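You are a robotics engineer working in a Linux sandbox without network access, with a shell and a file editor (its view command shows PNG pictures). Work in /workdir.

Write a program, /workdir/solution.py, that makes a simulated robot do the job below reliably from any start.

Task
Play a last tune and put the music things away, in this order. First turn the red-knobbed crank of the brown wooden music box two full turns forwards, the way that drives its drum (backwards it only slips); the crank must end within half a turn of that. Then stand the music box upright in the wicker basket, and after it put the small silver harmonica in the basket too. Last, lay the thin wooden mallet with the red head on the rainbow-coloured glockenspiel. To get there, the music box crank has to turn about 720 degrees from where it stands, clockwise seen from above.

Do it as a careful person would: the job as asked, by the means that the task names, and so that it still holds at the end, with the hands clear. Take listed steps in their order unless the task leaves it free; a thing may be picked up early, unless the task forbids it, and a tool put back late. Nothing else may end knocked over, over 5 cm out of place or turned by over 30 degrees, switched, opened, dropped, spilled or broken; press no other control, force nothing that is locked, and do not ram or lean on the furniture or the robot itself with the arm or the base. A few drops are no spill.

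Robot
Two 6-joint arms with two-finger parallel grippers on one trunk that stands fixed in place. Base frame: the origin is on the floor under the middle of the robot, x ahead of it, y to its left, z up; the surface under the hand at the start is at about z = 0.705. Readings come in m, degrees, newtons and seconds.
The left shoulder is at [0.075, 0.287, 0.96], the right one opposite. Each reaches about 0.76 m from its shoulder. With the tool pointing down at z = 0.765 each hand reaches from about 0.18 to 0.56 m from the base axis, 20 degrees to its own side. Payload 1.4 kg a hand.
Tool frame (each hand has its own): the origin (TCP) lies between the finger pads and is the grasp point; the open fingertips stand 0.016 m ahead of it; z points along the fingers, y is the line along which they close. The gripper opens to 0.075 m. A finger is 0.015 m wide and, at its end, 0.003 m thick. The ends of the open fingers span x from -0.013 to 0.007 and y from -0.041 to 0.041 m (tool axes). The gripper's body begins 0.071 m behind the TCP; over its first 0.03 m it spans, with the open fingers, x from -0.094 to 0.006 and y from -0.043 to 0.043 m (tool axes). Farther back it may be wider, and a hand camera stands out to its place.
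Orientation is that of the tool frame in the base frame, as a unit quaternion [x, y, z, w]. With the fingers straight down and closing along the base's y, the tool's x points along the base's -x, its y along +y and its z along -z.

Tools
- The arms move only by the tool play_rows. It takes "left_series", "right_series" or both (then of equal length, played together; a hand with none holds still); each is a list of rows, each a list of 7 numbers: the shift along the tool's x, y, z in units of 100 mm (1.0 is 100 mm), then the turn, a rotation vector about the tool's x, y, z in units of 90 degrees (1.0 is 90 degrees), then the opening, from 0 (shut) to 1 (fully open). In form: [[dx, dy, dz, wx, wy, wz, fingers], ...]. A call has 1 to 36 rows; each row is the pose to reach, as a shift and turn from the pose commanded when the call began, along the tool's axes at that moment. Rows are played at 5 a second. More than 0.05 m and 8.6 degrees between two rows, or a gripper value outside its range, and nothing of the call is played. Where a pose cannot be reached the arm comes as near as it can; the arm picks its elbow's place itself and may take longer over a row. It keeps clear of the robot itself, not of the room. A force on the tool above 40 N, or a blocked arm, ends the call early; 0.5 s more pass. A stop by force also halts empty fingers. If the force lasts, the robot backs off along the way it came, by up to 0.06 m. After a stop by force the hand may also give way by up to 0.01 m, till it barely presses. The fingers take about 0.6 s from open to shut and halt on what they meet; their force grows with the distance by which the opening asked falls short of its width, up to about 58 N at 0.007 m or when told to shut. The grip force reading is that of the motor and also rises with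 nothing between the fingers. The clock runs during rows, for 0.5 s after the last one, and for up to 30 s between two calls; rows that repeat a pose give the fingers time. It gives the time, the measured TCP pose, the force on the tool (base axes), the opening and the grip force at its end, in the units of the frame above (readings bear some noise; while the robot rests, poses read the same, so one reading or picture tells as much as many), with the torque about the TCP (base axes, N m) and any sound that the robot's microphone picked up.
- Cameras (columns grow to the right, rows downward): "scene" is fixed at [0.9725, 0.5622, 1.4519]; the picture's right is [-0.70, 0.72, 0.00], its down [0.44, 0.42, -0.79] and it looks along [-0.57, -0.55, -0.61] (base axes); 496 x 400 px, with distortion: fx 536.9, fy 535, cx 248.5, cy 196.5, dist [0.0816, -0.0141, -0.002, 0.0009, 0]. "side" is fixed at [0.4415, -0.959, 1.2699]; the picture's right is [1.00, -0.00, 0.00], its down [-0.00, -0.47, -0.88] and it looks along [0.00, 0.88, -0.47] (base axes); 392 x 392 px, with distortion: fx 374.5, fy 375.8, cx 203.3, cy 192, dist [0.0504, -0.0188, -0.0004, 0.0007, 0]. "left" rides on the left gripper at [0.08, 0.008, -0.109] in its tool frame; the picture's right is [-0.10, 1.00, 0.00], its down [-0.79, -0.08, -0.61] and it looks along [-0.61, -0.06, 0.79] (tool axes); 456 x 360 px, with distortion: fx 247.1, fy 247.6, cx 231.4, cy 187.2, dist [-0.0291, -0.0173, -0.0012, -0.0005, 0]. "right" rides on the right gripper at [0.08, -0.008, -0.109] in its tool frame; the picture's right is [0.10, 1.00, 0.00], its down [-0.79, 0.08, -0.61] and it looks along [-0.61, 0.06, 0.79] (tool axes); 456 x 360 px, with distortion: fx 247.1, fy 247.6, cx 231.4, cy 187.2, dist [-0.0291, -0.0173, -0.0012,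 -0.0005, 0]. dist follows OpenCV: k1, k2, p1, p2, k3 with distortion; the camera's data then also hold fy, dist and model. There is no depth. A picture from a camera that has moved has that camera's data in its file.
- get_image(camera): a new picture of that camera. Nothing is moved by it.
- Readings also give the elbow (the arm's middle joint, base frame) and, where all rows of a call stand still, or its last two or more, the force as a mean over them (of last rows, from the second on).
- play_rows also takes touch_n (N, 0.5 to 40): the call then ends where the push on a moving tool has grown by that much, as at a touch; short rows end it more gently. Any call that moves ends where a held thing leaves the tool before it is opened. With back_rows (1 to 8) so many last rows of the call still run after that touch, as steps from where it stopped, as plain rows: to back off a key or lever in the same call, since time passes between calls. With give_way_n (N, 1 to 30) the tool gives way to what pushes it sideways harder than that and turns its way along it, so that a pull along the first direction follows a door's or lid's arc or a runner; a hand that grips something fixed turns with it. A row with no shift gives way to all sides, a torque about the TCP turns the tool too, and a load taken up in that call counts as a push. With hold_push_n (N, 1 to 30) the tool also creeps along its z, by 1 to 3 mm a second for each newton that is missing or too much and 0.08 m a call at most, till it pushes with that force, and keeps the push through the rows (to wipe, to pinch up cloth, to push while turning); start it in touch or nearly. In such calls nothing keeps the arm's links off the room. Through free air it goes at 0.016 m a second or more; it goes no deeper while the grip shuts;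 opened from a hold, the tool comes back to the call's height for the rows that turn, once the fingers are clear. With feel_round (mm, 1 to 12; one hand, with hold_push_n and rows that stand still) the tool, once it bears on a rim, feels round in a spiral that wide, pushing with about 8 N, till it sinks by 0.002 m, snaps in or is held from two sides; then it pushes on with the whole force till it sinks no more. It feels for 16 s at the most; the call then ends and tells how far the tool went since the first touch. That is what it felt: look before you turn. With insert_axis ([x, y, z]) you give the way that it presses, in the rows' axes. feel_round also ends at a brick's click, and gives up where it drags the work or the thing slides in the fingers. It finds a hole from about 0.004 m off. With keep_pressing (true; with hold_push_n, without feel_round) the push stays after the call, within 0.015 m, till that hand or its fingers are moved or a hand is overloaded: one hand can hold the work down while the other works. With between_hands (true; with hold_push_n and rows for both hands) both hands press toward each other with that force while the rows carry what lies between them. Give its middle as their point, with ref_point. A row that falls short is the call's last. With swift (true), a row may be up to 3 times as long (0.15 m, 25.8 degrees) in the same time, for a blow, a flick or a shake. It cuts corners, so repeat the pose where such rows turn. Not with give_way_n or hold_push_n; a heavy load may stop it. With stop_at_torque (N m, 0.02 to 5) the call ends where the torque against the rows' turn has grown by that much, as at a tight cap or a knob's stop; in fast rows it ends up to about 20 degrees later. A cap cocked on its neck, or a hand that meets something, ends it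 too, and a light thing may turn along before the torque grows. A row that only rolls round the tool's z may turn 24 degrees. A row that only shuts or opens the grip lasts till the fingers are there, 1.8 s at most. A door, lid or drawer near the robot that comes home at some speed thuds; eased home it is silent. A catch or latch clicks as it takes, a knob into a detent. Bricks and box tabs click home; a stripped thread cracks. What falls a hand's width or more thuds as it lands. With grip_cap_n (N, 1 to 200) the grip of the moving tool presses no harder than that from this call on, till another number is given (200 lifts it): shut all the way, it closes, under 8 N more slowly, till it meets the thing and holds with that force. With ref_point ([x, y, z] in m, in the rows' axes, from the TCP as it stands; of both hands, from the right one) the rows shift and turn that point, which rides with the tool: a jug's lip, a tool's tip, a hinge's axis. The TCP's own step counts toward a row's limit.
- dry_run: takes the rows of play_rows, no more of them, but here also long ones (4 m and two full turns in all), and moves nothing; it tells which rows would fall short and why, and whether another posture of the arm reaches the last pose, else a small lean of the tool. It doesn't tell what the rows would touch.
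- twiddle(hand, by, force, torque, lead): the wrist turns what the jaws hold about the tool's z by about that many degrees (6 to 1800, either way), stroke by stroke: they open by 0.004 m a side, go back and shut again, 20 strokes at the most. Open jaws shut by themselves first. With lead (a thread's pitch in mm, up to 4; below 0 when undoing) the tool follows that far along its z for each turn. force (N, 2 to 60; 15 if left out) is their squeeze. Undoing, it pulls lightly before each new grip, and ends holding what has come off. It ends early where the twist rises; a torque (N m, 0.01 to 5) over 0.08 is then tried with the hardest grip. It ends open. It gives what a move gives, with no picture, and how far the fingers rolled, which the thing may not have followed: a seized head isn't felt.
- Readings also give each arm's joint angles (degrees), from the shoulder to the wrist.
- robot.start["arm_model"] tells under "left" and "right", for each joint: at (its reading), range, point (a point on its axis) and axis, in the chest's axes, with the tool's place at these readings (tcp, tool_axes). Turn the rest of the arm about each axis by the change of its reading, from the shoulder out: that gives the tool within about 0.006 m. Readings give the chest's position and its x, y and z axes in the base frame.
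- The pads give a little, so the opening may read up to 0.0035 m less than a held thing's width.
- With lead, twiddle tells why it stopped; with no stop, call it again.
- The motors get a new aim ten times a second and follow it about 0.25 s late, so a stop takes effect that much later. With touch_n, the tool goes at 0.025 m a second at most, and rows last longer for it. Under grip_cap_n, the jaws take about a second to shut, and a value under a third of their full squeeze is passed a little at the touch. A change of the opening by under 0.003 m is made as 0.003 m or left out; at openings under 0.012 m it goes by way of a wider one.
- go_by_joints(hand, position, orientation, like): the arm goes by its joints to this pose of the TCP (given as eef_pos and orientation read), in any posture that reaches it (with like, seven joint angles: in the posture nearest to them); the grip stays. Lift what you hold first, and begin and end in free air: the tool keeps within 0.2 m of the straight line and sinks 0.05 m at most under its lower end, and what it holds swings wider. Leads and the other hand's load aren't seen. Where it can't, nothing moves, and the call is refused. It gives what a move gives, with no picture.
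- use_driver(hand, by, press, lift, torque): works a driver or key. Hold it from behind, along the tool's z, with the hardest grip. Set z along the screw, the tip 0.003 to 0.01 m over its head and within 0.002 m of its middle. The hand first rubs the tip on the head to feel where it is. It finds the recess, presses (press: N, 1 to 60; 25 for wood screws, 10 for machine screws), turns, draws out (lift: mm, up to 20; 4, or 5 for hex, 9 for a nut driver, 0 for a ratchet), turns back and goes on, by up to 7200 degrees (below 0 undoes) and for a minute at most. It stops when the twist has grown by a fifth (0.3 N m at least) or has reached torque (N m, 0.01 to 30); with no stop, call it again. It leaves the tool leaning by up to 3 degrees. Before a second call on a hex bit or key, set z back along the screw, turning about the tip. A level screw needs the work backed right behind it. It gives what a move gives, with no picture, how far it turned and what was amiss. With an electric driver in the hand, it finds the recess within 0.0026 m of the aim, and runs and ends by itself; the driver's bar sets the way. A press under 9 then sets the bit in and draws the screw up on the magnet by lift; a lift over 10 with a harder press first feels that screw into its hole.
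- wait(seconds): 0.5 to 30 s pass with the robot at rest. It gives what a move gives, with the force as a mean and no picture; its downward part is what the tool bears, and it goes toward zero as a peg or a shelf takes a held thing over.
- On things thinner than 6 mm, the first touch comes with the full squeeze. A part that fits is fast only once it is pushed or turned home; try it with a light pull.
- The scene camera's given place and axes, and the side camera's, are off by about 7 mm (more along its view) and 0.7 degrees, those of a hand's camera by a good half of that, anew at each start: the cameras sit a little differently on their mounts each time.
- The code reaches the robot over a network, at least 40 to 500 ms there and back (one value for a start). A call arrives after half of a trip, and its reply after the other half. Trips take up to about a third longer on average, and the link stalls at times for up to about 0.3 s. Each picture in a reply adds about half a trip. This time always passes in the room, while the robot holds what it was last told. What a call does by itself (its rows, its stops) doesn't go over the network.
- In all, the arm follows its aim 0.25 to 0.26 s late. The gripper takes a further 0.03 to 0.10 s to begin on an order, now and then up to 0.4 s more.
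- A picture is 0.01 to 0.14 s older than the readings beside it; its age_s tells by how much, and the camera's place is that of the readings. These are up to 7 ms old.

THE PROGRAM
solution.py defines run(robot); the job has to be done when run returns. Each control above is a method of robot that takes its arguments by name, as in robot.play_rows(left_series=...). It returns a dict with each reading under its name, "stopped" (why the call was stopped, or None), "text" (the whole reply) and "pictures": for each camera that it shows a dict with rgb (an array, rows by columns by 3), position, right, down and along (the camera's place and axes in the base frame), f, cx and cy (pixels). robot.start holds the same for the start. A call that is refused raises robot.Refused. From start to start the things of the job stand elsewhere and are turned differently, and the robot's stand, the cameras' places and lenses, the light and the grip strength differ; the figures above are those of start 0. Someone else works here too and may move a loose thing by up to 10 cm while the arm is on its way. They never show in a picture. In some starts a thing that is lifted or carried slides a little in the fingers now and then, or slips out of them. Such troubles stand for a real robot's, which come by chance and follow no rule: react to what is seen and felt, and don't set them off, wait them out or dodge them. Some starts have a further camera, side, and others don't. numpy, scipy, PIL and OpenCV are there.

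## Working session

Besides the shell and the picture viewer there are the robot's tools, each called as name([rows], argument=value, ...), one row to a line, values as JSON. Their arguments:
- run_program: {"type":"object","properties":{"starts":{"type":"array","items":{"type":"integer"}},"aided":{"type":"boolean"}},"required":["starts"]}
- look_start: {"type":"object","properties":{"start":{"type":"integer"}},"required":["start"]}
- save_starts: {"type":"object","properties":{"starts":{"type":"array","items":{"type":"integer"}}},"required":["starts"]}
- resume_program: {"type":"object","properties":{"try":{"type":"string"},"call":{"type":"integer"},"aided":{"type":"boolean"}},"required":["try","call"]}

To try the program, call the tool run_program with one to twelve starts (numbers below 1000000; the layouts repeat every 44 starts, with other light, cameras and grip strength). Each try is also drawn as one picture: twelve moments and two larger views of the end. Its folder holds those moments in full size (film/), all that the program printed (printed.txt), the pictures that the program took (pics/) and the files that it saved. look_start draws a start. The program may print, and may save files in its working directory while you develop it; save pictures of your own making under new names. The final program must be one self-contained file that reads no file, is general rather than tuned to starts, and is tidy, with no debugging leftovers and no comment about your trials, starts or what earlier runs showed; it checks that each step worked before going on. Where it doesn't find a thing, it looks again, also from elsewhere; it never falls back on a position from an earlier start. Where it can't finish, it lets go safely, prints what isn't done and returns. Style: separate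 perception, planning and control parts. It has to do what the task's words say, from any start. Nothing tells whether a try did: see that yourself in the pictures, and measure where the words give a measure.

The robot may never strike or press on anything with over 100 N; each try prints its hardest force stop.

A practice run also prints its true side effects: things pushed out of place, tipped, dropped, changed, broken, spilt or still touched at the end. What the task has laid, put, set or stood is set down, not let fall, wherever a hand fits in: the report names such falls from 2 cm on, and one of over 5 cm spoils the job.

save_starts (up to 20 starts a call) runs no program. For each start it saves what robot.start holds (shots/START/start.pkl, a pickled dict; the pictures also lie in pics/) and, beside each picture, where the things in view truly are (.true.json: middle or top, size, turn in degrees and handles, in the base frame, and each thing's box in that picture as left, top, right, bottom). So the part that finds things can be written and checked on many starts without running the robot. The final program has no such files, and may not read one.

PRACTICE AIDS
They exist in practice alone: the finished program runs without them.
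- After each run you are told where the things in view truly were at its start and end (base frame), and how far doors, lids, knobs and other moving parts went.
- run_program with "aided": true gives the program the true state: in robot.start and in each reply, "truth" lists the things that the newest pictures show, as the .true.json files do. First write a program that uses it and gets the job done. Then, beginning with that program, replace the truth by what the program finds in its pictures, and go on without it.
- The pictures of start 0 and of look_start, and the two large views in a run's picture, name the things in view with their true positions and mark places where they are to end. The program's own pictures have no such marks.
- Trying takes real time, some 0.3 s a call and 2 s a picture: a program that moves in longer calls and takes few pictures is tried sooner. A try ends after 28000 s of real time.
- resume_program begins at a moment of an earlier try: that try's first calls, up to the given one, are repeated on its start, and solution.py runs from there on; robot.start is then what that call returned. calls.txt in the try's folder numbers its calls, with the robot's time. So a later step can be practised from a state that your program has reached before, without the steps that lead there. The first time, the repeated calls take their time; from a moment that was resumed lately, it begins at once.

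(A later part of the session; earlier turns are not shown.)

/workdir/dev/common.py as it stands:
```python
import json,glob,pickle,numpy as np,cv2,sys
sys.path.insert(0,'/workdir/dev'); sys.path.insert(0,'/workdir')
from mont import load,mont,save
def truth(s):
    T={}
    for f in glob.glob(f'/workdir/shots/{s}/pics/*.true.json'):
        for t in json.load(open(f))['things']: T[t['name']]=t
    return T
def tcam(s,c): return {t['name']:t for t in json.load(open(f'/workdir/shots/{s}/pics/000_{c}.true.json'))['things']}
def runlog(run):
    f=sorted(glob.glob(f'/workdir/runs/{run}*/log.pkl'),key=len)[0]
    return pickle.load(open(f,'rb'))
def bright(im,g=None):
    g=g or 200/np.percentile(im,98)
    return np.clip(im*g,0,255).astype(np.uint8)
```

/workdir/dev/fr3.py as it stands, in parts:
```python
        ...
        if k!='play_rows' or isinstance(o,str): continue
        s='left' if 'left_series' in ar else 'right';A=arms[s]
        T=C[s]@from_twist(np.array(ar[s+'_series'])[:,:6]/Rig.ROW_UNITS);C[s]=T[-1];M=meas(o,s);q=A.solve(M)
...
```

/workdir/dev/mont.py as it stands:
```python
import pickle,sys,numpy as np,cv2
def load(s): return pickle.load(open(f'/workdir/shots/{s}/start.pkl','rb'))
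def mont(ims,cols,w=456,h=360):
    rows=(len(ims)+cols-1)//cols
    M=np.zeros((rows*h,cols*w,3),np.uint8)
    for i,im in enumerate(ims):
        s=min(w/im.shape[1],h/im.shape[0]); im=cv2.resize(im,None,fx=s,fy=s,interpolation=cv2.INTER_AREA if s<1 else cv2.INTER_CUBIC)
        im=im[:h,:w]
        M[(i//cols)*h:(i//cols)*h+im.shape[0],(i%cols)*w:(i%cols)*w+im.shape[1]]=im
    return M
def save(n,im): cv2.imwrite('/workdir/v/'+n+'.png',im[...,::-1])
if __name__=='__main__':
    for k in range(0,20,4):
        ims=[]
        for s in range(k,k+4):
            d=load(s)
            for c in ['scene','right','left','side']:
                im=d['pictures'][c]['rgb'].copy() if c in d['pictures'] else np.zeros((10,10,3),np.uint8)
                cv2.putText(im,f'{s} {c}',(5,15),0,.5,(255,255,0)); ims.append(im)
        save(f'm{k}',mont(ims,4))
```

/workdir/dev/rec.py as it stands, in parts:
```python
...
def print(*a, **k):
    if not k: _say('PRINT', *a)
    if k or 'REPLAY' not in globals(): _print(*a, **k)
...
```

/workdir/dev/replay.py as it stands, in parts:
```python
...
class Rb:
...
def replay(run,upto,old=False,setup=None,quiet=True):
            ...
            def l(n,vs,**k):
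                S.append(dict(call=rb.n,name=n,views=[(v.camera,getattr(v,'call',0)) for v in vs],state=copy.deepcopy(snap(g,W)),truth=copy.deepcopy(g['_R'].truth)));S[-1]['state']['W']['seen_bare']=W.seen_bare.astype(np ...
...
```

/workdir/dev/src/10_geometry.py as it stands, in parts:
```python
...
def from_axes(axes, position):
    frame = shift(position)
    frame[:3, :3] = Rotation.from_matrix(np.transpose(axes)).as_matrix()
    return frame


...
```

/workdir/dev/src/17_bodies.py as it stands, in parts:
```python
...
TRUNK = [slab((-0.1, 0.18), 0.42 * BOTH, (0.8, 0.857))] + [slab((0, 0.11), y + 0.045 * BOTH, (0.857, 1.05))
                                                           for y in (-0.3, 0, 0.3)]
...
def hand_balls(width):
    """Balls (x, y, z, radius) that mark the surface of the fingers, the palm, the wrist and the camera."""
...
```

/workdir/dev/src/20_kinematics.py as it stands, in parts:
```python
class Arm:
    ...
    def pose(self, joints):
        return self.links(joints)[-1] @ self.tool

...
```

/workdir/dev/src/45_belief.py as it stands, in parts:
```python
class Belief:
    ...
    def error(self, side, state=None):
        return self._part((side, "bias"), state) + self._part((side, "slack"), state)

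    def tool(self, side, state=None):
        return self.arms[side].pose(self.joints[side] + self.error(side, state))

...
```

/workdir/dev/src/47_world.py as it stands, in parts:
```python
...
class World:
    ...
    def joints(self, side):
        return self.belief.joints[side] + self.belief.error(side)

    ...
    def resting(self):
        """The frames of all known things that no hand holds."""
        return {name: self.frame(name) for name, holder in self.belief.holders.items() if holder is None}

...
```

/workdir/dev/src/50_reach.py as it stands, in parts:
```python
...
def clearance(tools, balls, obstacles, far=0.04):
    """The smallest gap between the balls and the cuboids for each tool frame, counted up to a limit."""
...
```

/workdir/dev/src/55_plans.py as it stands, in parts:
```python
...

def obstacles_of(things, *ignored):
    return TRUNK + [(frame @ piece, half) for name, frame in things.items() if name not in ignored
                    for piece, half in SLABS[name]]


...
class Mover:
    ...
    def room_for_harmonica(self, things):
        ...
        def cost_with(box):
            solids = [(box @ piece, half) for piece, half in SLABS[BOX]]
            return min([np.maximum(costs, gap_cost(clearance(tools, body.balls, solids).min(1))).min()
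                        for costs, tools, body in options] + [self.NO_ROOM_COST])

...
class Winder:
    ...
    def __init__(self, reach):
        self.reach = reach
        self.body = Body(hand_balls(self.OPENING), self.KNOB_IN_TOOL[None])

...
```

run_program(starts=[89,97,98,111,112,128,131,124,103,100], aided=true)

```text
start 89: the program ran to its end; ended at 418 s after 208 calls; force stops 0; side effects: basket was pushed out of place; picture: runs/018_start89/film.png
truly, at the start (base frame, m): music box crank middle [0.624, 0.038, 0.812], turned to -0.0 degrees (shut 0.0, open 360.0); music box middle [0.635, -0.02, 0.744], turned 90.0 degrees; basket top [0.82, 0.282, 0.713], turned -26.0 degrees; harmonica middle [0.374, 0.313, 0.715], turned 146.0 degrees; wicker basket middle [0.82, 0.282, 0.77], turned -26.0 degrees; glockenspiel mallet middle [0.511, -0.15, 0.713], turned 70.0 degrees; toy glockenspiel middle [0.655, -0.24, 0.718], turned -90.0 degrees; middle birch drawer middle [0.481, -0.278, 0.591], slid to 0.0 (shut 0.0, open 0.304); music box drum middle [0.624, -0.027, 0.769], turned to 0.0 degrees (shut 0.0, open 360.0); green hexagon block middle [0.803, -0.299, 0.724], turned -39.0 degrees
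truly, at the end (base frame, m): music box crank middle [0.834, 0.261, 0.82], turned to 711.1 degrees (shut 0.0, open 360.0); music box middle [0.774, 0.259, 0.752], turned -13.0 degrees; basket top [0.763, 0.279, 0.713], turned -30.0 degrees; harmonica middle [0.709, 0.345, 0.723], turned -133.0 degrees; wicker basket middle [0.763, 0.279, 0.77], turned -30.0 degrees; glockenspiel mallet middle [0.66, -0.224, 0.738], turned -89.0 degrees; toy glockenspiel middle [0.655, -0.24, 0.718], turned -90.0 degrees
truly, parts that move: music box crank turns from 0 (shut) to 360 (open) degrees: -0 at the start, -0.3 to 714 on the way, 711.1 at the end; middle birch drawer slides from 0 (shut) to 304 (open) mm: 0 at the start, 0 to 0 on the way, 0 at the end; music box drum turns from 0 (shut) to 360 (open) degrees: 0 at the start, 0 to 39.7 on the way, 39.7 at the end; left birch drawer slides from 0 (shut) to 304 (open) mm: 0 at the start, 0 to 0 on the way, 0 at the end; shape sorter lid turns from 0 (shut) to 115 (open) degrees: -0 at the start, -0 to -0 on the way, -0 at the end
Trying again: the left arm fell short.
Trying again: the left arm fell short.
Trying again: the left arm fell short.

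start 97: the program ran to its end; ended at 376 s after 207 calls; force stops 0; side effects: none; picture: runs/018_start97/film.png
truly, at the start (base frame, m): music box crank middle [0.45, -0.262, 0.812], turned to -0.0 degrees (shut 0.0, open 360.0); music box middle [0.503, -0.236, 0.744], turned -165.0 degrees; basket top [0.736, 0.156, 0.713], turned -80.0 degrees; harmonica middle [0.396, 0.044, 0.715], turned -95.0 degrees; wicker basket middle [0.736, 0.156, 0.77], turned -80.0 degrees; glockenspiel mallet middle [0.344, -0.24, 0.713], turned 73.0 degrees; toy glockenspiel middle [0.558, -0.46, 0.718], turned 61.0 degrees; music box drum middle [0.513, -0.245, 0.769], turned to 0.0 degrees (shut 0.0, open 360.0)
truly, at the end (base frame, m): music box crank middle [0.749, 0.047, 0.82], turned to 704.8 degrees (shut 0.0, open 360.0); music box middle [0.722, 0.101, 0.752], turned -81.0 degrees; basket top [0.74, 0.153, 0.713], turned -82.0 degrees; harmonica middle [0.792, 0.239, 0.723], turned 100.0 degrees; wicker basket middle [0.74, 0.153, 0.77], turned -82.0 degrees; glockenspiel mallet middle [0.567, -0.445, 0.738], turned -120.0 degrees; toy glockenspiel middle [0.558, -0.46, 0.718], turned 61.0 degrees
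truly, parts that move: music box crank turns from 0 (shut) to 360 (open) degrees: -0 at the start, -0 to 724.4 on the way, 704.8 at the end; music box drum turns from 0 (shut) to 360 (open) degrees: 0 at the start, 0 to 40.3 on the way, 40.3 at the end; middle birch drawer slides from 0 (shut) to 304 (open) mm: 0 at the start, 0 to 0 on the way, 0 at the end; shape sorter lid turns from 0 (shut) to 115 (open) degrees: -0 at the start, -0 to -0 on the way, -0 at the end; left birch drawer slides from 0 (shut) to 304 (open) mm: 0 at the start, 0 to 0 on the way, 0 at the end; top grey drawer slides from 0 (shut) to 296 (open) mm: 0 at the start, 0 to 0 on the way, 0 at the end; right birch drawer slides from 0 (shut) to 304 (open) mm: 0 at the start, 0 to 0 on the way, 0 at the end; small spray bottle trigger turns from 0 (shut) to 20 (open) degrees: -0 at the start, -0 to -0 on the way, -0 at the end

start 98: the program ran to its end; ended at 369 s after 206 calls; force stops 0; side effects: none; picture: runs/018_start98/film.png
truly, at the start (base frame, m): music box crank middle [0.609, 0.038, 0.812], turned to -0.0 degrees (shut 0.0, open 360.0); music box middle [0.62, -0.02, 0.744], turned 90.0 degrees; harmonica middle [0.35, 0.222, 0.715], turned -68.0 degrees; wicker basket middle [0.686, 0.371, 0.77], turned 96.0 degrees; glockenspiel mallet middle [0.418, -0.268, 0.713], turned 130.0 degrees; toy glockenspiel middle [0.64, -0.24, 0.718], turned -90.0 degrees; music box drum middle [0.609, -0.027, 0.769], turned to 0.0 degrees (shut 0.0, open 360.0); left birch drawer middle [0.381, 0.144, 0.591], slid to 0.0 (shut 0.0, open 0.304)
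truly, at the end (base frame, m): music box crank middle [0.669, 0.254, 0.82], turned to 711.5 degrees (shut 0.0, open 360.0); music box middle [0.649, 0.311, 0.752], turned -86.0 degrees; basket top [0.682, 0.367, 0.713], turned 95.0 degrees; harmonica middle [0.703, 0.434, 0.723], turned 110.0 degrees; wicker basket middle [0.682, 0.367, 0.77], turned 95.0 degrees; glockenspiel mallet middle [0.642, -0.258, 0.738], turned 91.0 degrees; toy glockenspiel middle [0.64, -0.24, 0.718], turned -90.0 degrees
truly, parts that move: music box crank turns from 0 (shut) to 360 (open) degrees: -0 at the start, -0 to 715.1 on the way, 711.5 at the end; music box drum turns from 0 (shut) to 360 (open) degrees: 0 at the start, 0 to 39.7 on the way, 39.7 at the end; left birch drawer slides from 0 (shut) to 304 (open) mm: 0 at the start, 0 to 0 on the way, 0 at the end; shape sorter lid turns from 0 (shut) to 115 (open) degrees: -0 at the start, -0 to -0 on the way, -0 at the end
Trying again: the harmonica is not where it was.

start 111: the program ran to its end; ended at 286 s after 152 calls; force stops 0; side effects: none; picture: runs/018_start111/film.png
truly, at the start (base frame, m): music box crank middle [0.618, -0.012, 0.812], turned to -0.0 degrees (shut 0.0, open 360.0); music box middle [0.629, -0.07, 0.744], turned 90.0 degrees; basket top [0.625, 0.358, 0.713], turned 8.0 degrees; harmonica middle [0.362, 0.131, 0.715], turned -44.0 degrees; wicker basket middle [0.625, 0.358, 0.77], turned 8.0 degrees; glockenspiel mallet middle [0.403, -0.254, 0.713], turned -19.0 degrees; toy glockenspiel middle [0.649, -0.29, 0.718], turned -90.0 degrees; left birch drawer middle [0.381, 0.094, 0.591], slid to 0.0 (shut 0.0, open 0.304)
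truly, at the end (base frame, m): music box crank middle [0.503, 0.347, 0.82], turned to 729.6 degrees (shut 0.0, open 360.0); music box middle [0.559, 0.361, 0.752], turned -172.0 degrees; basket top [0.625, 0.358, 0.713], turned 8.0 degrees; harmonica middle [0.708, 0.333, 0.723], turned 24.0 degrees; wicker basket middle [0.625, 0.358, 0.77], turned 8.0 degrees; glockenspiel mallet middle [0.655, -0.271, 0.738], turned -91.0 degrees; toy glockenspiel middle [0.649, -0.29, 0.718], turned -90.0 degrees
truly, parts that move: music box crank turns from 0 (shut) to 360 (open) degrees: -0 at the start, -0 to 729.8 on the way, 729.6 at the end; left birch drawer slides from 0 (shut) to 304 (open) mm: 0 at the start, 0 to 0 on the way, 0 at the end; music box drum turns from 0 (shut) to 360 (open) degrees: 0 at the start, 0 to 40.6 on the way, 40.6 at the end; shape sorter lid turns from 0 (shut) to 115 (open) degrees: -0 at the start, -0 to -0 on the way, -0 at the end; middle birch drawer slides from 0 (shut) to 304 (open) mm: 0 at the start, 0 to 0 on the way, 0 at the end; small spray bottle trigger turns from 0 (shut) to 20 (open) degrees: -0 at the start, -0 to -0 on the way, -0 at the end

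start 112: the program ran to its end; ended at 379 s after 217 calls; force stops 0; side effects: none; picture: runs/018_start112/film.png
truly, at the start (base frame, m): music box crank middle [0.611, -0.062, 0.812], turned to -0.0 degrees (shut 0.0, open 360.0); music box middle [0.622, -0.12, 0.744], turned 90.0 degrees; basket top [0.739, 0.238, 0.713], turned 167.0 degrees; harmonica middle [0.425, 0.205, 0.715], turned 58.0 degrees; wicker basket middle [0.739, 0.238, 0.77], turned 167.0 degrees; glockenspiel mallet middle [0.455, -0.428, 0.713], turned 117.0 degrees; toy glockenspiel middle [0.642, -0.34, 0.718], turned -90.0 degrees
truly, at the end (base frame, m): music box crank middle [0.834, 0.235, 0.82], turned to 726.1 degrees (shut 0.0, open 360.0); music box middle [0.776, 0.226, 0.752], turned 1.0 degrees; basket top [0.75, 0.238, 0.713], turned 167.0 degrees; harmonica middle [0.655, 0.279, 0.723], turned 77.0 degrees; wicker basket middle [0.75, 0.238, 0.77], turned 167.0 degrees; glockenspiel mallet middle [0.643, -0.32, 0.738], turned -91.0 degrees; toy glockenspiel middle [0.642, -0.34, 0.718], turned -90.0 degrees
truly, parts that move: music box crank turns from 0 (shut) to 360 (open) degrees: -0 at the start, -0 to 726.3 on the way, 726.1 at the end; music box drum turns from 0 (shut) to 360 (open) degrees: 0 at the start, 0 to 40.3 on the way, 40.3 at the end; left birch drawer slides from 0 (shut) to 304 (open) mm: 0 at the start, 0 to 0 on the way, 0 at the end; shape sorter lid turns from 0 (shut) to 115 (open) degrees: -0 at the start, -0 to -0 on the way, -0 at the end; top grey drawer slides from 0 (shut) to 296 (open) mm: 0 at the start, 0 to 0 on the way, 0 at the end; small spray bottle trigger turns from 0 (shut) to 20 (open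) degrees: -0 at the start, -0 to -0 on the way, -0 at the end
Trying again: the harmonica is not where it was.

start 128: the program ran to its end; ended at 563 s after 302 calls; force stops 0; side effects: none; picture: runs/018_start128/film.png
truly, at the start (base frame, m): music box crank middle [0.599, -0.062, 0.812], turned to -0.0 degrees (shut 0.0, open 360.0); music box middle [0.61, -0.12, 0.744], turned 90.0 degrees; basket top [0.796, 0.203, 0.713], turned -176.0 degrees; harmonica middle [0.513, 0.059, 0.715], turned 140.0 degrees; wicker basket middle [0.796, 0.203, 0.77], turned -176.0 degrees; glockenspiel mallet middle [0.408, -0.275, 0.713], turned -167.0 degrees; toy glockenspiel middle [0.63, -0.34, 0.718], turned -90.0 degrees; music box drum middle [0.599, -0.127, 0.769], turned to 0.0 degrees (shut 0.0, open 360.0)
truly, at the end (base frame, m): music box crank middle [0.875, 0.252, 0.82], turned to 707.5 degrees (shut 0.0, open 360.0); music box middle [0.82, 0.228, 0.752], turned 7.0 degrees; harmonica middle [0.698, 0.17, 0.723], turned 99.0 degrees; wicker basket middle [0.798, 0.211, 0.77], turned -174.0 degrees; glockenspiel mallet middle [0.629, -0.318, 0.738], turned -90.0 degrees; toy glockenspiel middle [0.63, -0.34, 0.718], turned -90.0 degrees
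truly, parts that move: music box crank turns from 0 (shut) to 360 (open) degrees: -0 at the start, -0 to 707.6 on the way, 707.5 at the end; music box drum turns from 0 (shut) to 360 (open) degrees: 0 at the start, 0 to 39.3 on the way, 39.3 at the end; left birch drawer slides from 0 (shut) to 304 (open) mm: 0 at the start, 0 to 0 on the way, 0 at the end; shape sorter lid turns from 0 (shut) to 115 (open) degrees: -0 at the start, -0 to -0 on the way, -0 at the end; middle birch drawer slides from 0 (shut) to 304 (open) mm: 0 at the start, 0 to 0 on the way, 0 at the end; small spray bottle trigger turns from 0 (shut) to 20 (open) degrees: -0 at the start, -0 to -0 on the way, -0 at the end
Trying again: the harmonica is not where it was.
Trying again: the left arm was stopped in row 5 (left hand): the held thing left the tool; the commanded pose is now the measured one.
Trying again: the harmonica left the fingers.
Trying again: the left arm was stopped in row 12 (left hand): the held thing left the tool; the commanded pose is now the measured one.
Trying again: the harmonica left the fingers.

start 131: the program ran to its end; ended at 456 s after 258 calls; force stops 0; side effects: none; picture: runs/018_start131/film.png
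truly, at the start (base frame, m): music box crank middle [0.578, -0.012, 0.812], turned to -0.0 degrees (shut 0.0, open 360.0); music box middle [0.589, -0.07, 0.744], turned 90.0 degrees; basket top [0.739, 0.312, 0.713], turned -151.0 degrees; harmonica middle [0.424, 0.121, 0.715], turned 164.0 degrees; wicker basket middle [0.739, 0.312, 0.77], turned -151.0 degrees; glockenspiel mallet middle [0.433, -0.246, 0.713], turned -69.0 degrees; toy glockenspiel middle [0.609, -0.29, 0.718], turned -90.0 degrees; music box drum middle [0.578, -0.077, 0.769], turned to 0.0 degrees (shut 0.0, open 360.0)
truly, at the end (base frame, m): music box crank middle [0.626, 0.245, 0.82], turned to 714.8 degrees (shut 0.0, open 360.0); music box middle [0.665, 0.29, 0.752], turned -144.0 degrees; basket top [0.734, 0.31, 0.713], turned -150.0 degrees; harmonica middle [0.812, 0.314, 0.723], turned -134.0 degrees; wicker basket middle [0.734, 0.31, 0.77], turned -150.0 degrees; glockenspiel mallet middle [0.61, -0.273, 0.738], turned -88.0 degrees; toy glockenspiel middle [0.609, -0.29, 0.718], turned -90.0 degrees
truly, parts that move: music box crank turns from 0 (shut) to 360 (open) degrees: -0 at the start, -0 to 724.6 on the way, 714.8 at the end; music box drum turns from 0 (shut) to 360 (open) degrees: 0 at the start, 0 to 40.7 on the way, 40.7 at the end; left birch drawer slides from 0 (shut) to 304 (open) mm: 0 at the start, 0 to 0 on the way, 0 at the end; middle birch drawer slides from 0 (shut) to 304 (open) mm: 0 at the start, 0 to 0 on the way, 0 at the end; top grey drawer slides from 0 (shut) to 296 (open) mm: 0 at the start, 0 to 0 on the way, 0 at the end; shape sorter lid turns from 0 (shut) to 115 (open) degrees: -0 at the start, -0 to -0 on the way, -0 at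 the end
Trying again: the right arm was stopped in row 5 (right hand): the held thing left the tool; the commanded pose is now the measured one.
Trying again: the music box left the fingers.
The harmonica went to its place, but that could not be confirmed (the harmonica was not found).

start 124: the program ran to its end; ended at 293 s after 154 calls; force stops 0; side effects: none; picture: runs/018_start124/film.png
truly, at the start (base frame, m): music box crank middle [0.437, -0.301, 0.812], turned to -0.0 degrees (shut 0.0, open 360.0); music box middle [0.489, -0.272, 0.744], turned -162.0 degrees; basket top [0.566, 0.197, 0.713], turned 177.0 degrees; harmonica middle [0.393, -0.116, 0.715], turned 19.0 degrees; wicker basket middle [0.566, 0.197, 0.77], turned 177.0 degrees; glockenspiel mallet middle [0.319, -0.415, 0.713], turned 118.0 degrees; toy glockenspiel middle [0.473, -0.47, 0.718], turned -82.0 degrees; music box drum middle [0.499, -0.28, 0.769], turned to 0.0 degrees (shut 0.0, open 360.0)
truly, at the end (base frame, m): music box crank middle [0.474, 0.269, 0.82], turned to 719.5 degrees (shut 0.0, open 360.0); music box middle [0.483, 0.21, 0.752], turned 87.0 degrees; basket top [0.566, 0.197, 0.713], turned 177.0 degrees; harmonica middle [0.598, 0.19, 0.723], turned -155.0 degrees; wicker basket middle [0.566, 0.197, 0.77], turned 177.0 degrees; glockenspiel mallet middle [0.476, -0.488, 0.738], turned 98.0 degrees; toy glockenspiel middle [0.473, -0.47, 0.718], turned -82.0 degrees
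truly, parts that move: music box crank turns from 0 (shut) to 360 (open) degrees: -0 at the start, -0 to 721 on the way, 719.5 at the end; music box drum turns from 0 (shut) to 360 (open) degrees: 0 at the start, 0 to 40.1 on the way, 40.1 at the end; middle birch drawer slides from 0 (shut) to 304 (open) mm: 0 at the start, 0 to 0 on the way, 0 at the end; shape sorter lid turns from 0 (shut) to 115 (open) degrees: -0 at the start, -0 to -0 on the way, -0 at the end; left birch drawer slides from 0 (shut) to 304 (open) mm: 0 at the start, 0 to 0 on the way, 0 at the end

start 103: the program ran to its end; ended at 432 s after 231 calls; force stops 0; side effects: none; picture: runs/018_start103/film.png
truly, at the start (base frame, m): music box crank middle [0.445, 0.067, 0.812], turned to -0.0 degrees (shut 0.0, open 360.0); music box middle [0.462, 0.124, 0.744], turned -117.0 degrees; basket top [0.5, 0.413, 0.713], turned 0.0 degrees; harmonica middle [0.249, 0.382, 0.715], turned -177.0 degrees; wicker basket middle [0.5, 0.413, 0.77], turned 0.0 degrees; glockenspiel mallet middle [0.272, -0.148, 0.713], turned 130.0 degrees; toy glockenspiel middle [0.449, -0.126, 0.718], turned -75.0 degrees; green hexagon block middle [0.608, -0.186, 0.724], turned -39.0 degrees; yellow triangle block middle [0.635, -0.13, 0.724], turned -56.0 degrees; music box drum middle [0.475, 0.125, 0.769], turned to 0.0 degrees (shut 0.0, open 360.0); blue cylinder block middle [0.608, -0.08, 0.724], turned -73.0 degrees; red cube block middle [0.63, -0.027, 0.721], turned -90.0 degrees; blue stacking ring middle [0.585, 0.043, 0.714], turned -90.0 degrees; shape sorter lid middle [0.763, -0.102, 0.794], turned to -0.0 degrees (shut 0.0, open 115.0); shape sorter box middle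 [0.765, -0.102, 0.747], turned -90.0 degrees
truly, at the end (base frame, m): music box crank middle [0.525, 0.448, 0.82], turned to 721.8 degrees (shut 0.0, open 360.0); music box middle [0.467, 0.439, 0.752], turned -1.0 degrees; basket top [0.512, 0.417, 0.713], turned -1.0 degrees; harmonica middle [0.617, 0.386, 0.723], turned -168.0 degrees; wicker basket middle [0.512, 0.417, 0.77], turned -1.0 degrees; glockenspiel mallet middle [0.438, -0.111, 0.738], turned -74.0 degrees; toy glockenspiel middle [0.449, -0.126, 0.718], turned -75.0 degrees; music box drum middle [0.46, 0.45, 0.777], turned to 40.7 degrees (shut 0.0, open 360.0)
truly, parts that move: music box crank turns from 0 (shut) to 360 (open) degrees: -0 at the start, -0 to 731.9 on the way, 721.8 at the end; music box drum turns from 0 (shut) to 360 (open) degrees: 0 at the start, 0 to 40.7 on the way, 40.7 at the end; shape sorter lid turns from 0 (shut) to 115 (open) degrees: -0 at the start, -0 to -0 on the way, -0 at the end; left birch drawer slides from 0 (shut) to 304 (open) mm: 0 at the start, 0 to 0 on the way, 0 at the end; top grey drawer slides from 0 (shut) to 296 (open) mm: 0 at the start, 0 to 0 on the way, 0 at the end; middle birch drawer slides from 0 (shut) to 304 (open) mm: 0 at the start, 0 to 0 on the way, 0 at the end
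Trying again: the music box is not where it was.
Trying again: the left arm was stopped in row 5 (left hand): the arm was blocked; the commanded pose is now the measured one.
Trying again: the left arm was stopped in row 5 (left hand): the arm was blocked; the commanded pose is now the measured one.
Trying again: the left arm was stopped in row 8 (left hand): the arm was blocked; the commanded pose is now the measured one.

start 100: the program ran to its end; ended at 374 s after 191 calls; force stops 0; side effects: none; picture: runs/018_start100/film.png
truly, at the start (base frame, m): music box crank middle [0.47, 0.005, 0.812], turned to -0.0 degrees (shut 0.0, open 360.0); music box middle [0.478, -0.054, 0.744], turned 87.0 degrees; basket top [0.676, 0.225, 0.713], turned -18.0 degrees; harmonica middle [0.318, 0.188, 0.715], turned -115.0 degrees; wicker basket middle [0.676, 0.225, 0.77], turned -18.0 degrees; glockenspiel mallet middle [0.414, -0.384, 0.713], turned 44.0 degrees; toy glockenspiel middle [0.584, -0.34, 0.718], turned -90.0 degrees; music box drum middle [0.467, -0.061, 0.769], turned to 0.0 degrees (shut 0.0, open 360.0)
truly, at the end (base frame, m): music box crank middle [0.574, 0.264, 0.82], turned to 722.9 degrees (shut 0.0, open 360.0); music box middle [0.632, 0.254, 0.752], turned 161.0 degrees; harmonica middle [0.764, 0.205, 0.723], turned 23.0 degrees; wicker basket middle [0.682, 0.215, 0.77], turned -19.0 degrees; glockenspiel mallet middle [0.584, -0.321, 0.738], turned -89.0 degrees; toy glockenspiel middle [0.584, -0.34, 0.718], turned -90.0 degrees
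truly, parts that move: music box crank turns from 0 (shut) to 360 (open) degrees: -0 at the start, -0 to 722.9 on the way, 722.9 at the end; music box drum turns from 0 (shut) to 360 (open) degrees: 0 at the start, 0 to 40.2 on the way, 40.2 at the end; left birch drawer slides from 0 (shut) to 304 (open) mm: 0 at the start, 0 to 0 on the way, 0 at the end; middle birch drawer slides from 0 (shut) to 304 (open) mm: 0 at the start, 0 to 0 on the way, 0 at the end; shape sorter lid turns from 0 (shut) to 115 (open) degrees: -0 at the start, -0 to -0 on the way, -0 at the end
Trying again: the harmonica is not where it was.
```

```bash
cd /workdir; grep -n -E "basket_aid|fingers left ask 0.0000|PRINT" runs/018_start89/trace.txt | cut -c1-100; echo; awk '$1>=72 && $1<=102' runs/018_start89/trace.txt | grep -E "follow|locate baske" | cut -c1-110 | tail -22;  echo; grep -B2 -A1 "blocked" runs/018_start103/trace.txt | cut -c1-125
```

```text
95: 69 basket_aid basket left g[17] cost 1.0 (0.746 0.286 0.705 154) 
105: 80 fingers left ask 0.0000 got 0.0099 
109: 84 PRINT Trying again: the left arm fell short.
111: 86 PRINT Trying again: the left arm fell short.
119: 90 basket_aid None 
121: 91 PRINT Trying again: the left arm fell short.
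128: 94 basket_aid None 
139:105 fingers left ask 0.0000 got 0.0296 
164:125 basket_aid None [4s]
174:134 fingers left ask 0.0000 got 0.0272 
210:169 fingers left ask 0.0000 got 0.0105 

 72 follow l to (0.647 0.288 0.867 65) lean 15 el 37 off [1, 1, 2] F [-4, 0, 0] w 0.0564 
 73 locate baske ok (0.834 0.278 0.705 154) le 0.85/0.2 true (0.820 0.282 -26) 
 74 follow l to (0.648 0.287 0.831 65) lean 13 el 35 off [0, 2, 1] F [-2, 0, 0] w 0.0564 
 75 locate baske UNSEEN (0.835 0.278 0.705 154) le 0.66/0.2 true (0.820 0.282 -26) 
 77 locate baske ok (0.835 0.278 0.705 154) le 0.70/0.2 sc 0.80/0.9 si 0.46/0.9 +18 true (0.820 0.282 -26) 
 78 follow l to (0.649 0.286 0.832 65) lean 14 el 40 off [-5, 2, -8] F [-4, 0, -3] w 0.0564 
 79 follow l to (0.649 0.286 0.832 65) lean 14 el 36 off [5, -1, 6] F [0, 0, 0] w 0.0564 
 81 follow l to (0.568 0.291 0.825 64) lean 1 el 53 off [25, -2, 11] F [4, -1, 0] w 0.0078 
 82 follow l to (0.568 0.291 0.825 64) lean 1 el 53 off [24, -2, 10] F [6, 0, 3] w 0.0078 
 83 follow l to (0.568 0.291 0.825 64) lean 1 el 51 off [19, -2, 10] F [5, 0, 2] w 0.0082 
 87 follow l to (0.515 0.294 0.888 65) lean 6 el 59 off [-15, 1, -14] F [4, 0, 0] w 0.0241 
 90 locate baske ok (0.709 0.282 0.705 150) sc 0.33/1.0 si 0.23/1.0 le 0.00/0.0 +18 true (0.694 0.286 -30) 
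 94 locate baske ok (0.710 0.282 0.705 150) sc 0.76/1.0 si 0.57/1.0 le 0.00/0.0 +18 true (0.694 0.286 -30) 
 95 follow l to (0.473 0.177 0.886 -122) lean 48 el 86 off [-4, 1, -4] F [6, -3, 0] w 0.0524 
 97 follow l to (0.473 0.178 0.814 -122) lean 48 el 94 off [-6, 2, -6] F [-2, 1, 2] w 0.0524 
 99 follow l to (0.474 0.178 0.779 -122) lean 48 el 96 off [-3, 1, -3] F [0, 1, 3] w 0.0524 

104 follow l to (0.264 0.385 0.763 -177) lean 24 el 113 off [0, 0, 0] F [-1, -1, 3] w 0.0536 
105 locate harmo ok (0.245 0.383 0.708 3) le 0.74/1.0 true (0.249 0.382 -177) 
106 PRINT Trying again: the left arm was stopped in row 5 (left hand): the arm was blocked; the commanded pose is now the mea
107 follow l to (0.286 0.390 0.888 -176) lean 19 el 103 off [-2, -2, -1] F [0, 0, -2] w 0.0536 
--
113 follow l to (0.265 0.385 0.763 -177) lean 24 el 113 off [-5, 0, 2] F [-1, 0, 3] w 0.0536 
114 locate harmo ok (0.245 0.383 0.708 3) le 0.75/1.0 true (0.249 0.382 -177) 
115 PRINT Trying again: the left arm was stopped in row 5 (left hand): the arm was blocked; the commanded pose is now the mea
116 follow l to (0.273 0.387 0.888 -176) lean 22 el 105 off [-3, -1, -1] F [0, -2, -2] w 0.0536 
--
120 follow l to (0.265 0.384 0.888 -177) lean 24 el 106 off [-2, 0, 0] F [2, 1, -1] w 0.0536 
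121 locate harmo ok (0.245 0.383 0.708 4) le 0.95/0.9 true (0.249 0.382 -177) 
122 PRINT Trying again: the left arm was stopped in row 8 (left hand): the arm was blocked; the commanded pose is now the mea
123 follow l to (0.261 0.383 0.888 -177) lean 25 el 106 off [0, 0, 0] F [2, 0, -3] w 0.0536 
```

```bash
cd /workdir/dev; cat > bl.py <<'E'
from replay import *
import re
for run,n in (('018_start103',106),('018_start103',115),('018_start103',122),('018_start89',84),('018_start89',86),('018_start89',91)):
    g,J=replay(run,n,old=True);W=J.world;globals().update({k:v for k,v in g.items() if k in('hand_balls','clearance','TRUNK','obstacles_of','carry')})
    k,a,o=Rb(run,0).all[n-1];T=W.tool('left');b=hand_balls(.054);A=W.arms['left'];R=A.pose(W.belief.joints['left'])
    print(run[-3:],n,len(a['left_series']),T[:3,3].round(3),'read',R[:3,3].round(3),'F',o['left_wrist_force'],o['left_joint angles'],'trunk %.3f read %.3f'%(clearance(T,b,TRUNK,.1),clearance(R,b,TRUNK,.1)),'things %.3f'%clearance(T,b,obstacles_of(W.resting(),'harmonica')[4:],.1))
    print('   ',[l[:230] for l in o['text'].split('\n') if 'reach' in l or 'block' in l], np.degrees(W.belief.error('left')).round(1))
print(np.degrees([A.low,A.high]).round())
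E
python bl.py; grep -E "transfer|basket_aid" ../runs/018_start103/trace.txt | cut -c1-90; awk '$1>=123 && $1<=150' ../runs/018_start103/trace.txt | grep -E "follow|fingers" | cut -c1-100 | head -8
```

```text
103 106 5 [0.286 0.39  0.746] read [0.288 0.391 0.743] F [-0.5, 0.4, 1.5] [-15.8, 43.4, 0.0, 111.4, 43.7, 95.1, -13.8] trunk 0.047 read 0.048 things 0.021
    ['stopped in row 5 (left hand): the arm was blocked; the commanded pose is now the measured one'] [-0.1 -0.4  0.2  0.5  0.1  2. ]
103 115 6 [0.273 0.387 0.755] read [0.275 0.388 0.754] F [0.5, -0.4, -0.8] [-16.1, 42.2, 0.0, 112.2, 46.9, 95.0, -13.8] trunk 0.045 read 0.045 things 0.031
    ['stopped in row 5 (left hand): the arm was blocked; the commanded pose is now the measured one'] [-0.2 -0.2  0.1  0.4  0.1  2. ]
103 122 8 [0.261 0.383 0.767] read [0.263 0.385 0.765] F [0.5, -0.1, -0.1] [-16.2, 41.0, 0.0, 113.0, 50.1, 94.9, -14.0] trunk 0.046 read 0.046 things 0.040
    ['stopped in row 8 (left hand): the arm was blocked; the commanded pose is now the measured one'] [-0.1 -0.3  0.2  0.4  0.   2.1]
t89 84 11 [0.583 0.29  0.835] read [0.571 0.294 0.829] F [7.6, -0.3, 5.4] [5.4, 58.4, 0.0, 51.9, 69.7, 90.0, -109.3] trunk 0.100 read 0.100 things 0.010
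    [] [ 0.4 -0.7  0.4 -2.8  0.4 -0.8]
t89 86 7 [0.517 0.294 0.827] read [0.505 0.298 0.824] F [-6.0, 1.7, 1.0] [5.6, 59.4, 0.0, 52.4, 84.4, 89.8, -108.3] trunk 0.100 read 0.100 things 0.013
    ['left hand out of reach, approached as far as the arm can: row 3 (row 3: joint 4 at its end (1 is at the shoulder); short by 0.01 m and 0.0 degrees)'] [ 0.4 -0.7  0.4 -2.8  0.4 -0.9]
t89 91 26 [0.49  0.296 0.874] read [0.475 0.3   0.873] F [-4.3, 1.4, 0.3] [5.9, 49.7, 0.0, 59.7, 87.6, 90.2, -105.1] trunk 0.100 read 0.100 things 0.016
    ['left hand out of reach, approached as far as the arm can: row 1 (row 1: joint 4 at its end (1 is at the shoulder); short by 0.003 m and 2.0 degrees)'] [ 0.5 -0.7  0.2 -3.3  0.4 -1.2]
[[-148.  -88.    2.  -88.    2. -118.]
 [ 173.  118.  175.   88.  178.  118.]]
 52 basket_aid basket left g[44] cost 0.0 (0.605 0.413 0.705 -1) [5s]
 74 basket_aid None 
 74 transfer music box left g[0] cost 2.5 (0.552 0.430 0.713 -1) 
101 basket_aid None 
101 transfer harmonica left g[24] cost 6.7 (0.286 0.206 0.705 -69) 
110 basket_aid None 
110 transfer harmonica left g[24] cost 6.5 (0.286 0.206 0.705 -69) 
119 basket_aid None 
119 transfer harmonica left g[24] cost 6.4 (0.286 0.206 0.705 -69) 
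126 basket_aid None 
126 transfer harmonica left g[24] cost 6.4 (0.286 0.206 0.705 -69) 
148 basket_aid None 
148 transfer harmonica left g[20] cost 1.8 (0.689 0.379 0.715 14) 
204 transfer mallet right g[27] cost 0.7 (0.439 -0.110 0.728 -76) 
123 follow l to (0.261 0.383 0.888 -177) lean 25 el 106 off [0, 0, 0] F [2, 0, -3] w 0.0536 
127 follow l to (0.265 0.384 0.888 -177) lean 24 el 105 off [1, 0, 1] F [-1, 0, -2] w 0.0536 
129 follow l to (0.265 0.384 0.764 -176) lean 24 el 113 off [-1, 0, 0] F [-1, 0, 3] w 0.0536 
131 follow l to (0.266 0.384 0.729 -177) lean 24 el 111 off [23, 6, 11] F [-3, -1, 10] w 0.0536 
133 follow l to (0.266 0.384 0.729 -177) lean 24 el 111 off [23, 7, 10] F [-2, 0, 10] w 0.0536 
134 follow l to (0.266 0.384 0.729 -177) lean 24 el 111 off [21, 6, 8] F [-3, -1, 17] w 0.0536 
135 fingers left ask 0.0000 got 0.0268 
136 follow l to (0.286 0.390 0.899 -176) lean 19 el 102 off [2, -1, -2] F [-1, 0, -2] w 0.0268 
```

```bash
cd /workdir/dev; cat > tr.py <<'E'
from replay import *
import glob
g={};core.use(g);globals().update({k:v for k,v in g.items() if k[:2]!='__' and k!='run'})
rows=[]
for f in sorted(glob.glob('../runs/01[1-58]_*/log.pkl')):
    st,L=pickle.load(open(f,'rb'))
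    for i,(k,a,o) in enumerate(L):
        if k=='play_rows' and isinstance(o,dict):
            h='left' if 'left_series' in a else 'right';T=from_axes(Rotation.from_quat(o[h+'_orientation']).as_matrix().T,o[h+'_eef_pos']);b=hand_balls(o[h+'_gripper_width'])
            rows.append((float(clearance(T,b[-1:],TRUNK,.2)),float(clearance(T,b[:-1],TRUNK,.2)),f[8:-8],i+1,bool(o['stopped']),T[:3,3].round(2).tolist()))
for j in (0,1):
    seen={}
    for r in sorted(rows,key=lambda r:r[j]):
        if len(seen)<8 and (r[2],r[4]) not in seen: seen[r[2],r[4]]=1;print(j,'%.3f %.3f'%r[:2],*r[2:])
E
python tr.py
```

```text
0 0.010 0.059 012_start0 104 False [0.27, 0.15, 0.72]
0 0.019 0.054 013_start7 138 False [0.26, -0.32, 0.72]
0 0.020 0.020 014_start18 84 False [0.23, 0.42, 0.73]
0 0.022 0.080 011_start15 98 True [0.28, 0.39, 0.72]
0 0.022 0.081 011_start15 107 False [0.28, 0.39, 0.72]
0 0.028 0.052 015_start39 111 False [0.27, -0.17, 0.72]
0 0.031 0.059 018_start103 210 False [0.26, -0.14, 0.72]
0 0.037 0.069 014_start16 96 False [0.3, 0.18, 0.76]
1 0.029 0.011 014_start18 79 False [0.23, 0.42, 0.76]
1 0.050 0.013 015_start29 86 False [0.23, 0.23, 0.73]
1 0.062 0.018 014_start25 116 False [0.22, -0.38, 0.76]
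1 0.163 0.019 015_start39 75 False [0.3, 0.25, 0.77]
1 0.176 0.025 014_start19 74 False [0.29, 0.13, 0.76]
1 0.184 0.030 015_start35 8 False [0.3, -0.0, 0.82]
1 0.173 0.031 012_start30 98 False [0.38, 0.15, 0.74]
1 0.021 0.041 012_start0 112 False [0.26, 0.12, 0.76]
```

```bash
cd /workdir/dev; rm -f ../v/a.png; python - <<'E'
from common import *
import pickle,glob,cv2
st,L=pickle.load(open('../runs/018_start103/log.pkl','rb'))
for i in (103,105,128,130,132,133):
    k,a,o=L[i];print(i+1,o['time'],o['left_eef_pos'],o['left_wrist_force'],o['left_wrist_torque'],o['left_joint angles'])
ims=[L[131][2]['pictures']['left']['rgb'],L[123][2]['pictures'][L[123][1]['camera']]['rgb'],L[124][2]['pictures'][L[124][1]['camera']]['rgb']]
save('a',mont(ims,3,456,360))
E
ls ../runs/018_start103/film
```

```text
104 224.9 [0.2668, 0.3865, 0.7602] [-1.4, -1.1, 3.2] [-0.02, 0.0, 0.03] [-16.1, 41.4, 0.0, 113.0, 48.5, 95.2, -14.1]
106 226.9 [0.288, 0.3909, 0.7432] [-0.5, 0.4, 1.5] [0.0, -0.05, -0.05] [-15.8, 43.4, 0.0, 111.4, 43.7, 95.1, -13.8]
129 264.0 [0.2662, 0.3855, 0.7617] [-0.7, 0.0, 2.9] [0.02, 0.04, -0.04] [-16.2, 41.2, 0.0, 112.8, 49.1, 94.8, -14.0]
131 266.0 [0.2902, 0.3905, 0.7391] [-3.2, -1.3, 10.1] [-0.01, -0.03, 0.01] [-15.8, 44.1, 0.0, 111.0, 43.1, 94.8, -13.9]
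133 268.2 [0.291, 0.3917, 0.7376] [-1.6, -0.3, 10.0] [0.01, -0.11, -0.01] [-15.9, 44.2, 0.0, 111.1, 42.5, 94.8, -14.1]
134 270.5 [0.2881, 0.3907, 0.736] [-3.2, -1.2, 17.1] [0.03, -0.29, -0.02] [-15.9, 44.5, 0.0, 111.4, 42.5, 95.0, -13.9]
00_0s.png
01_27s.png
02_84s.png
03_121s.png
04_161s.png
05_192s.png
06_230s.png
07_268s.png
08_334s.png
09_374s.png
10_416s.png
11_432s.png
```

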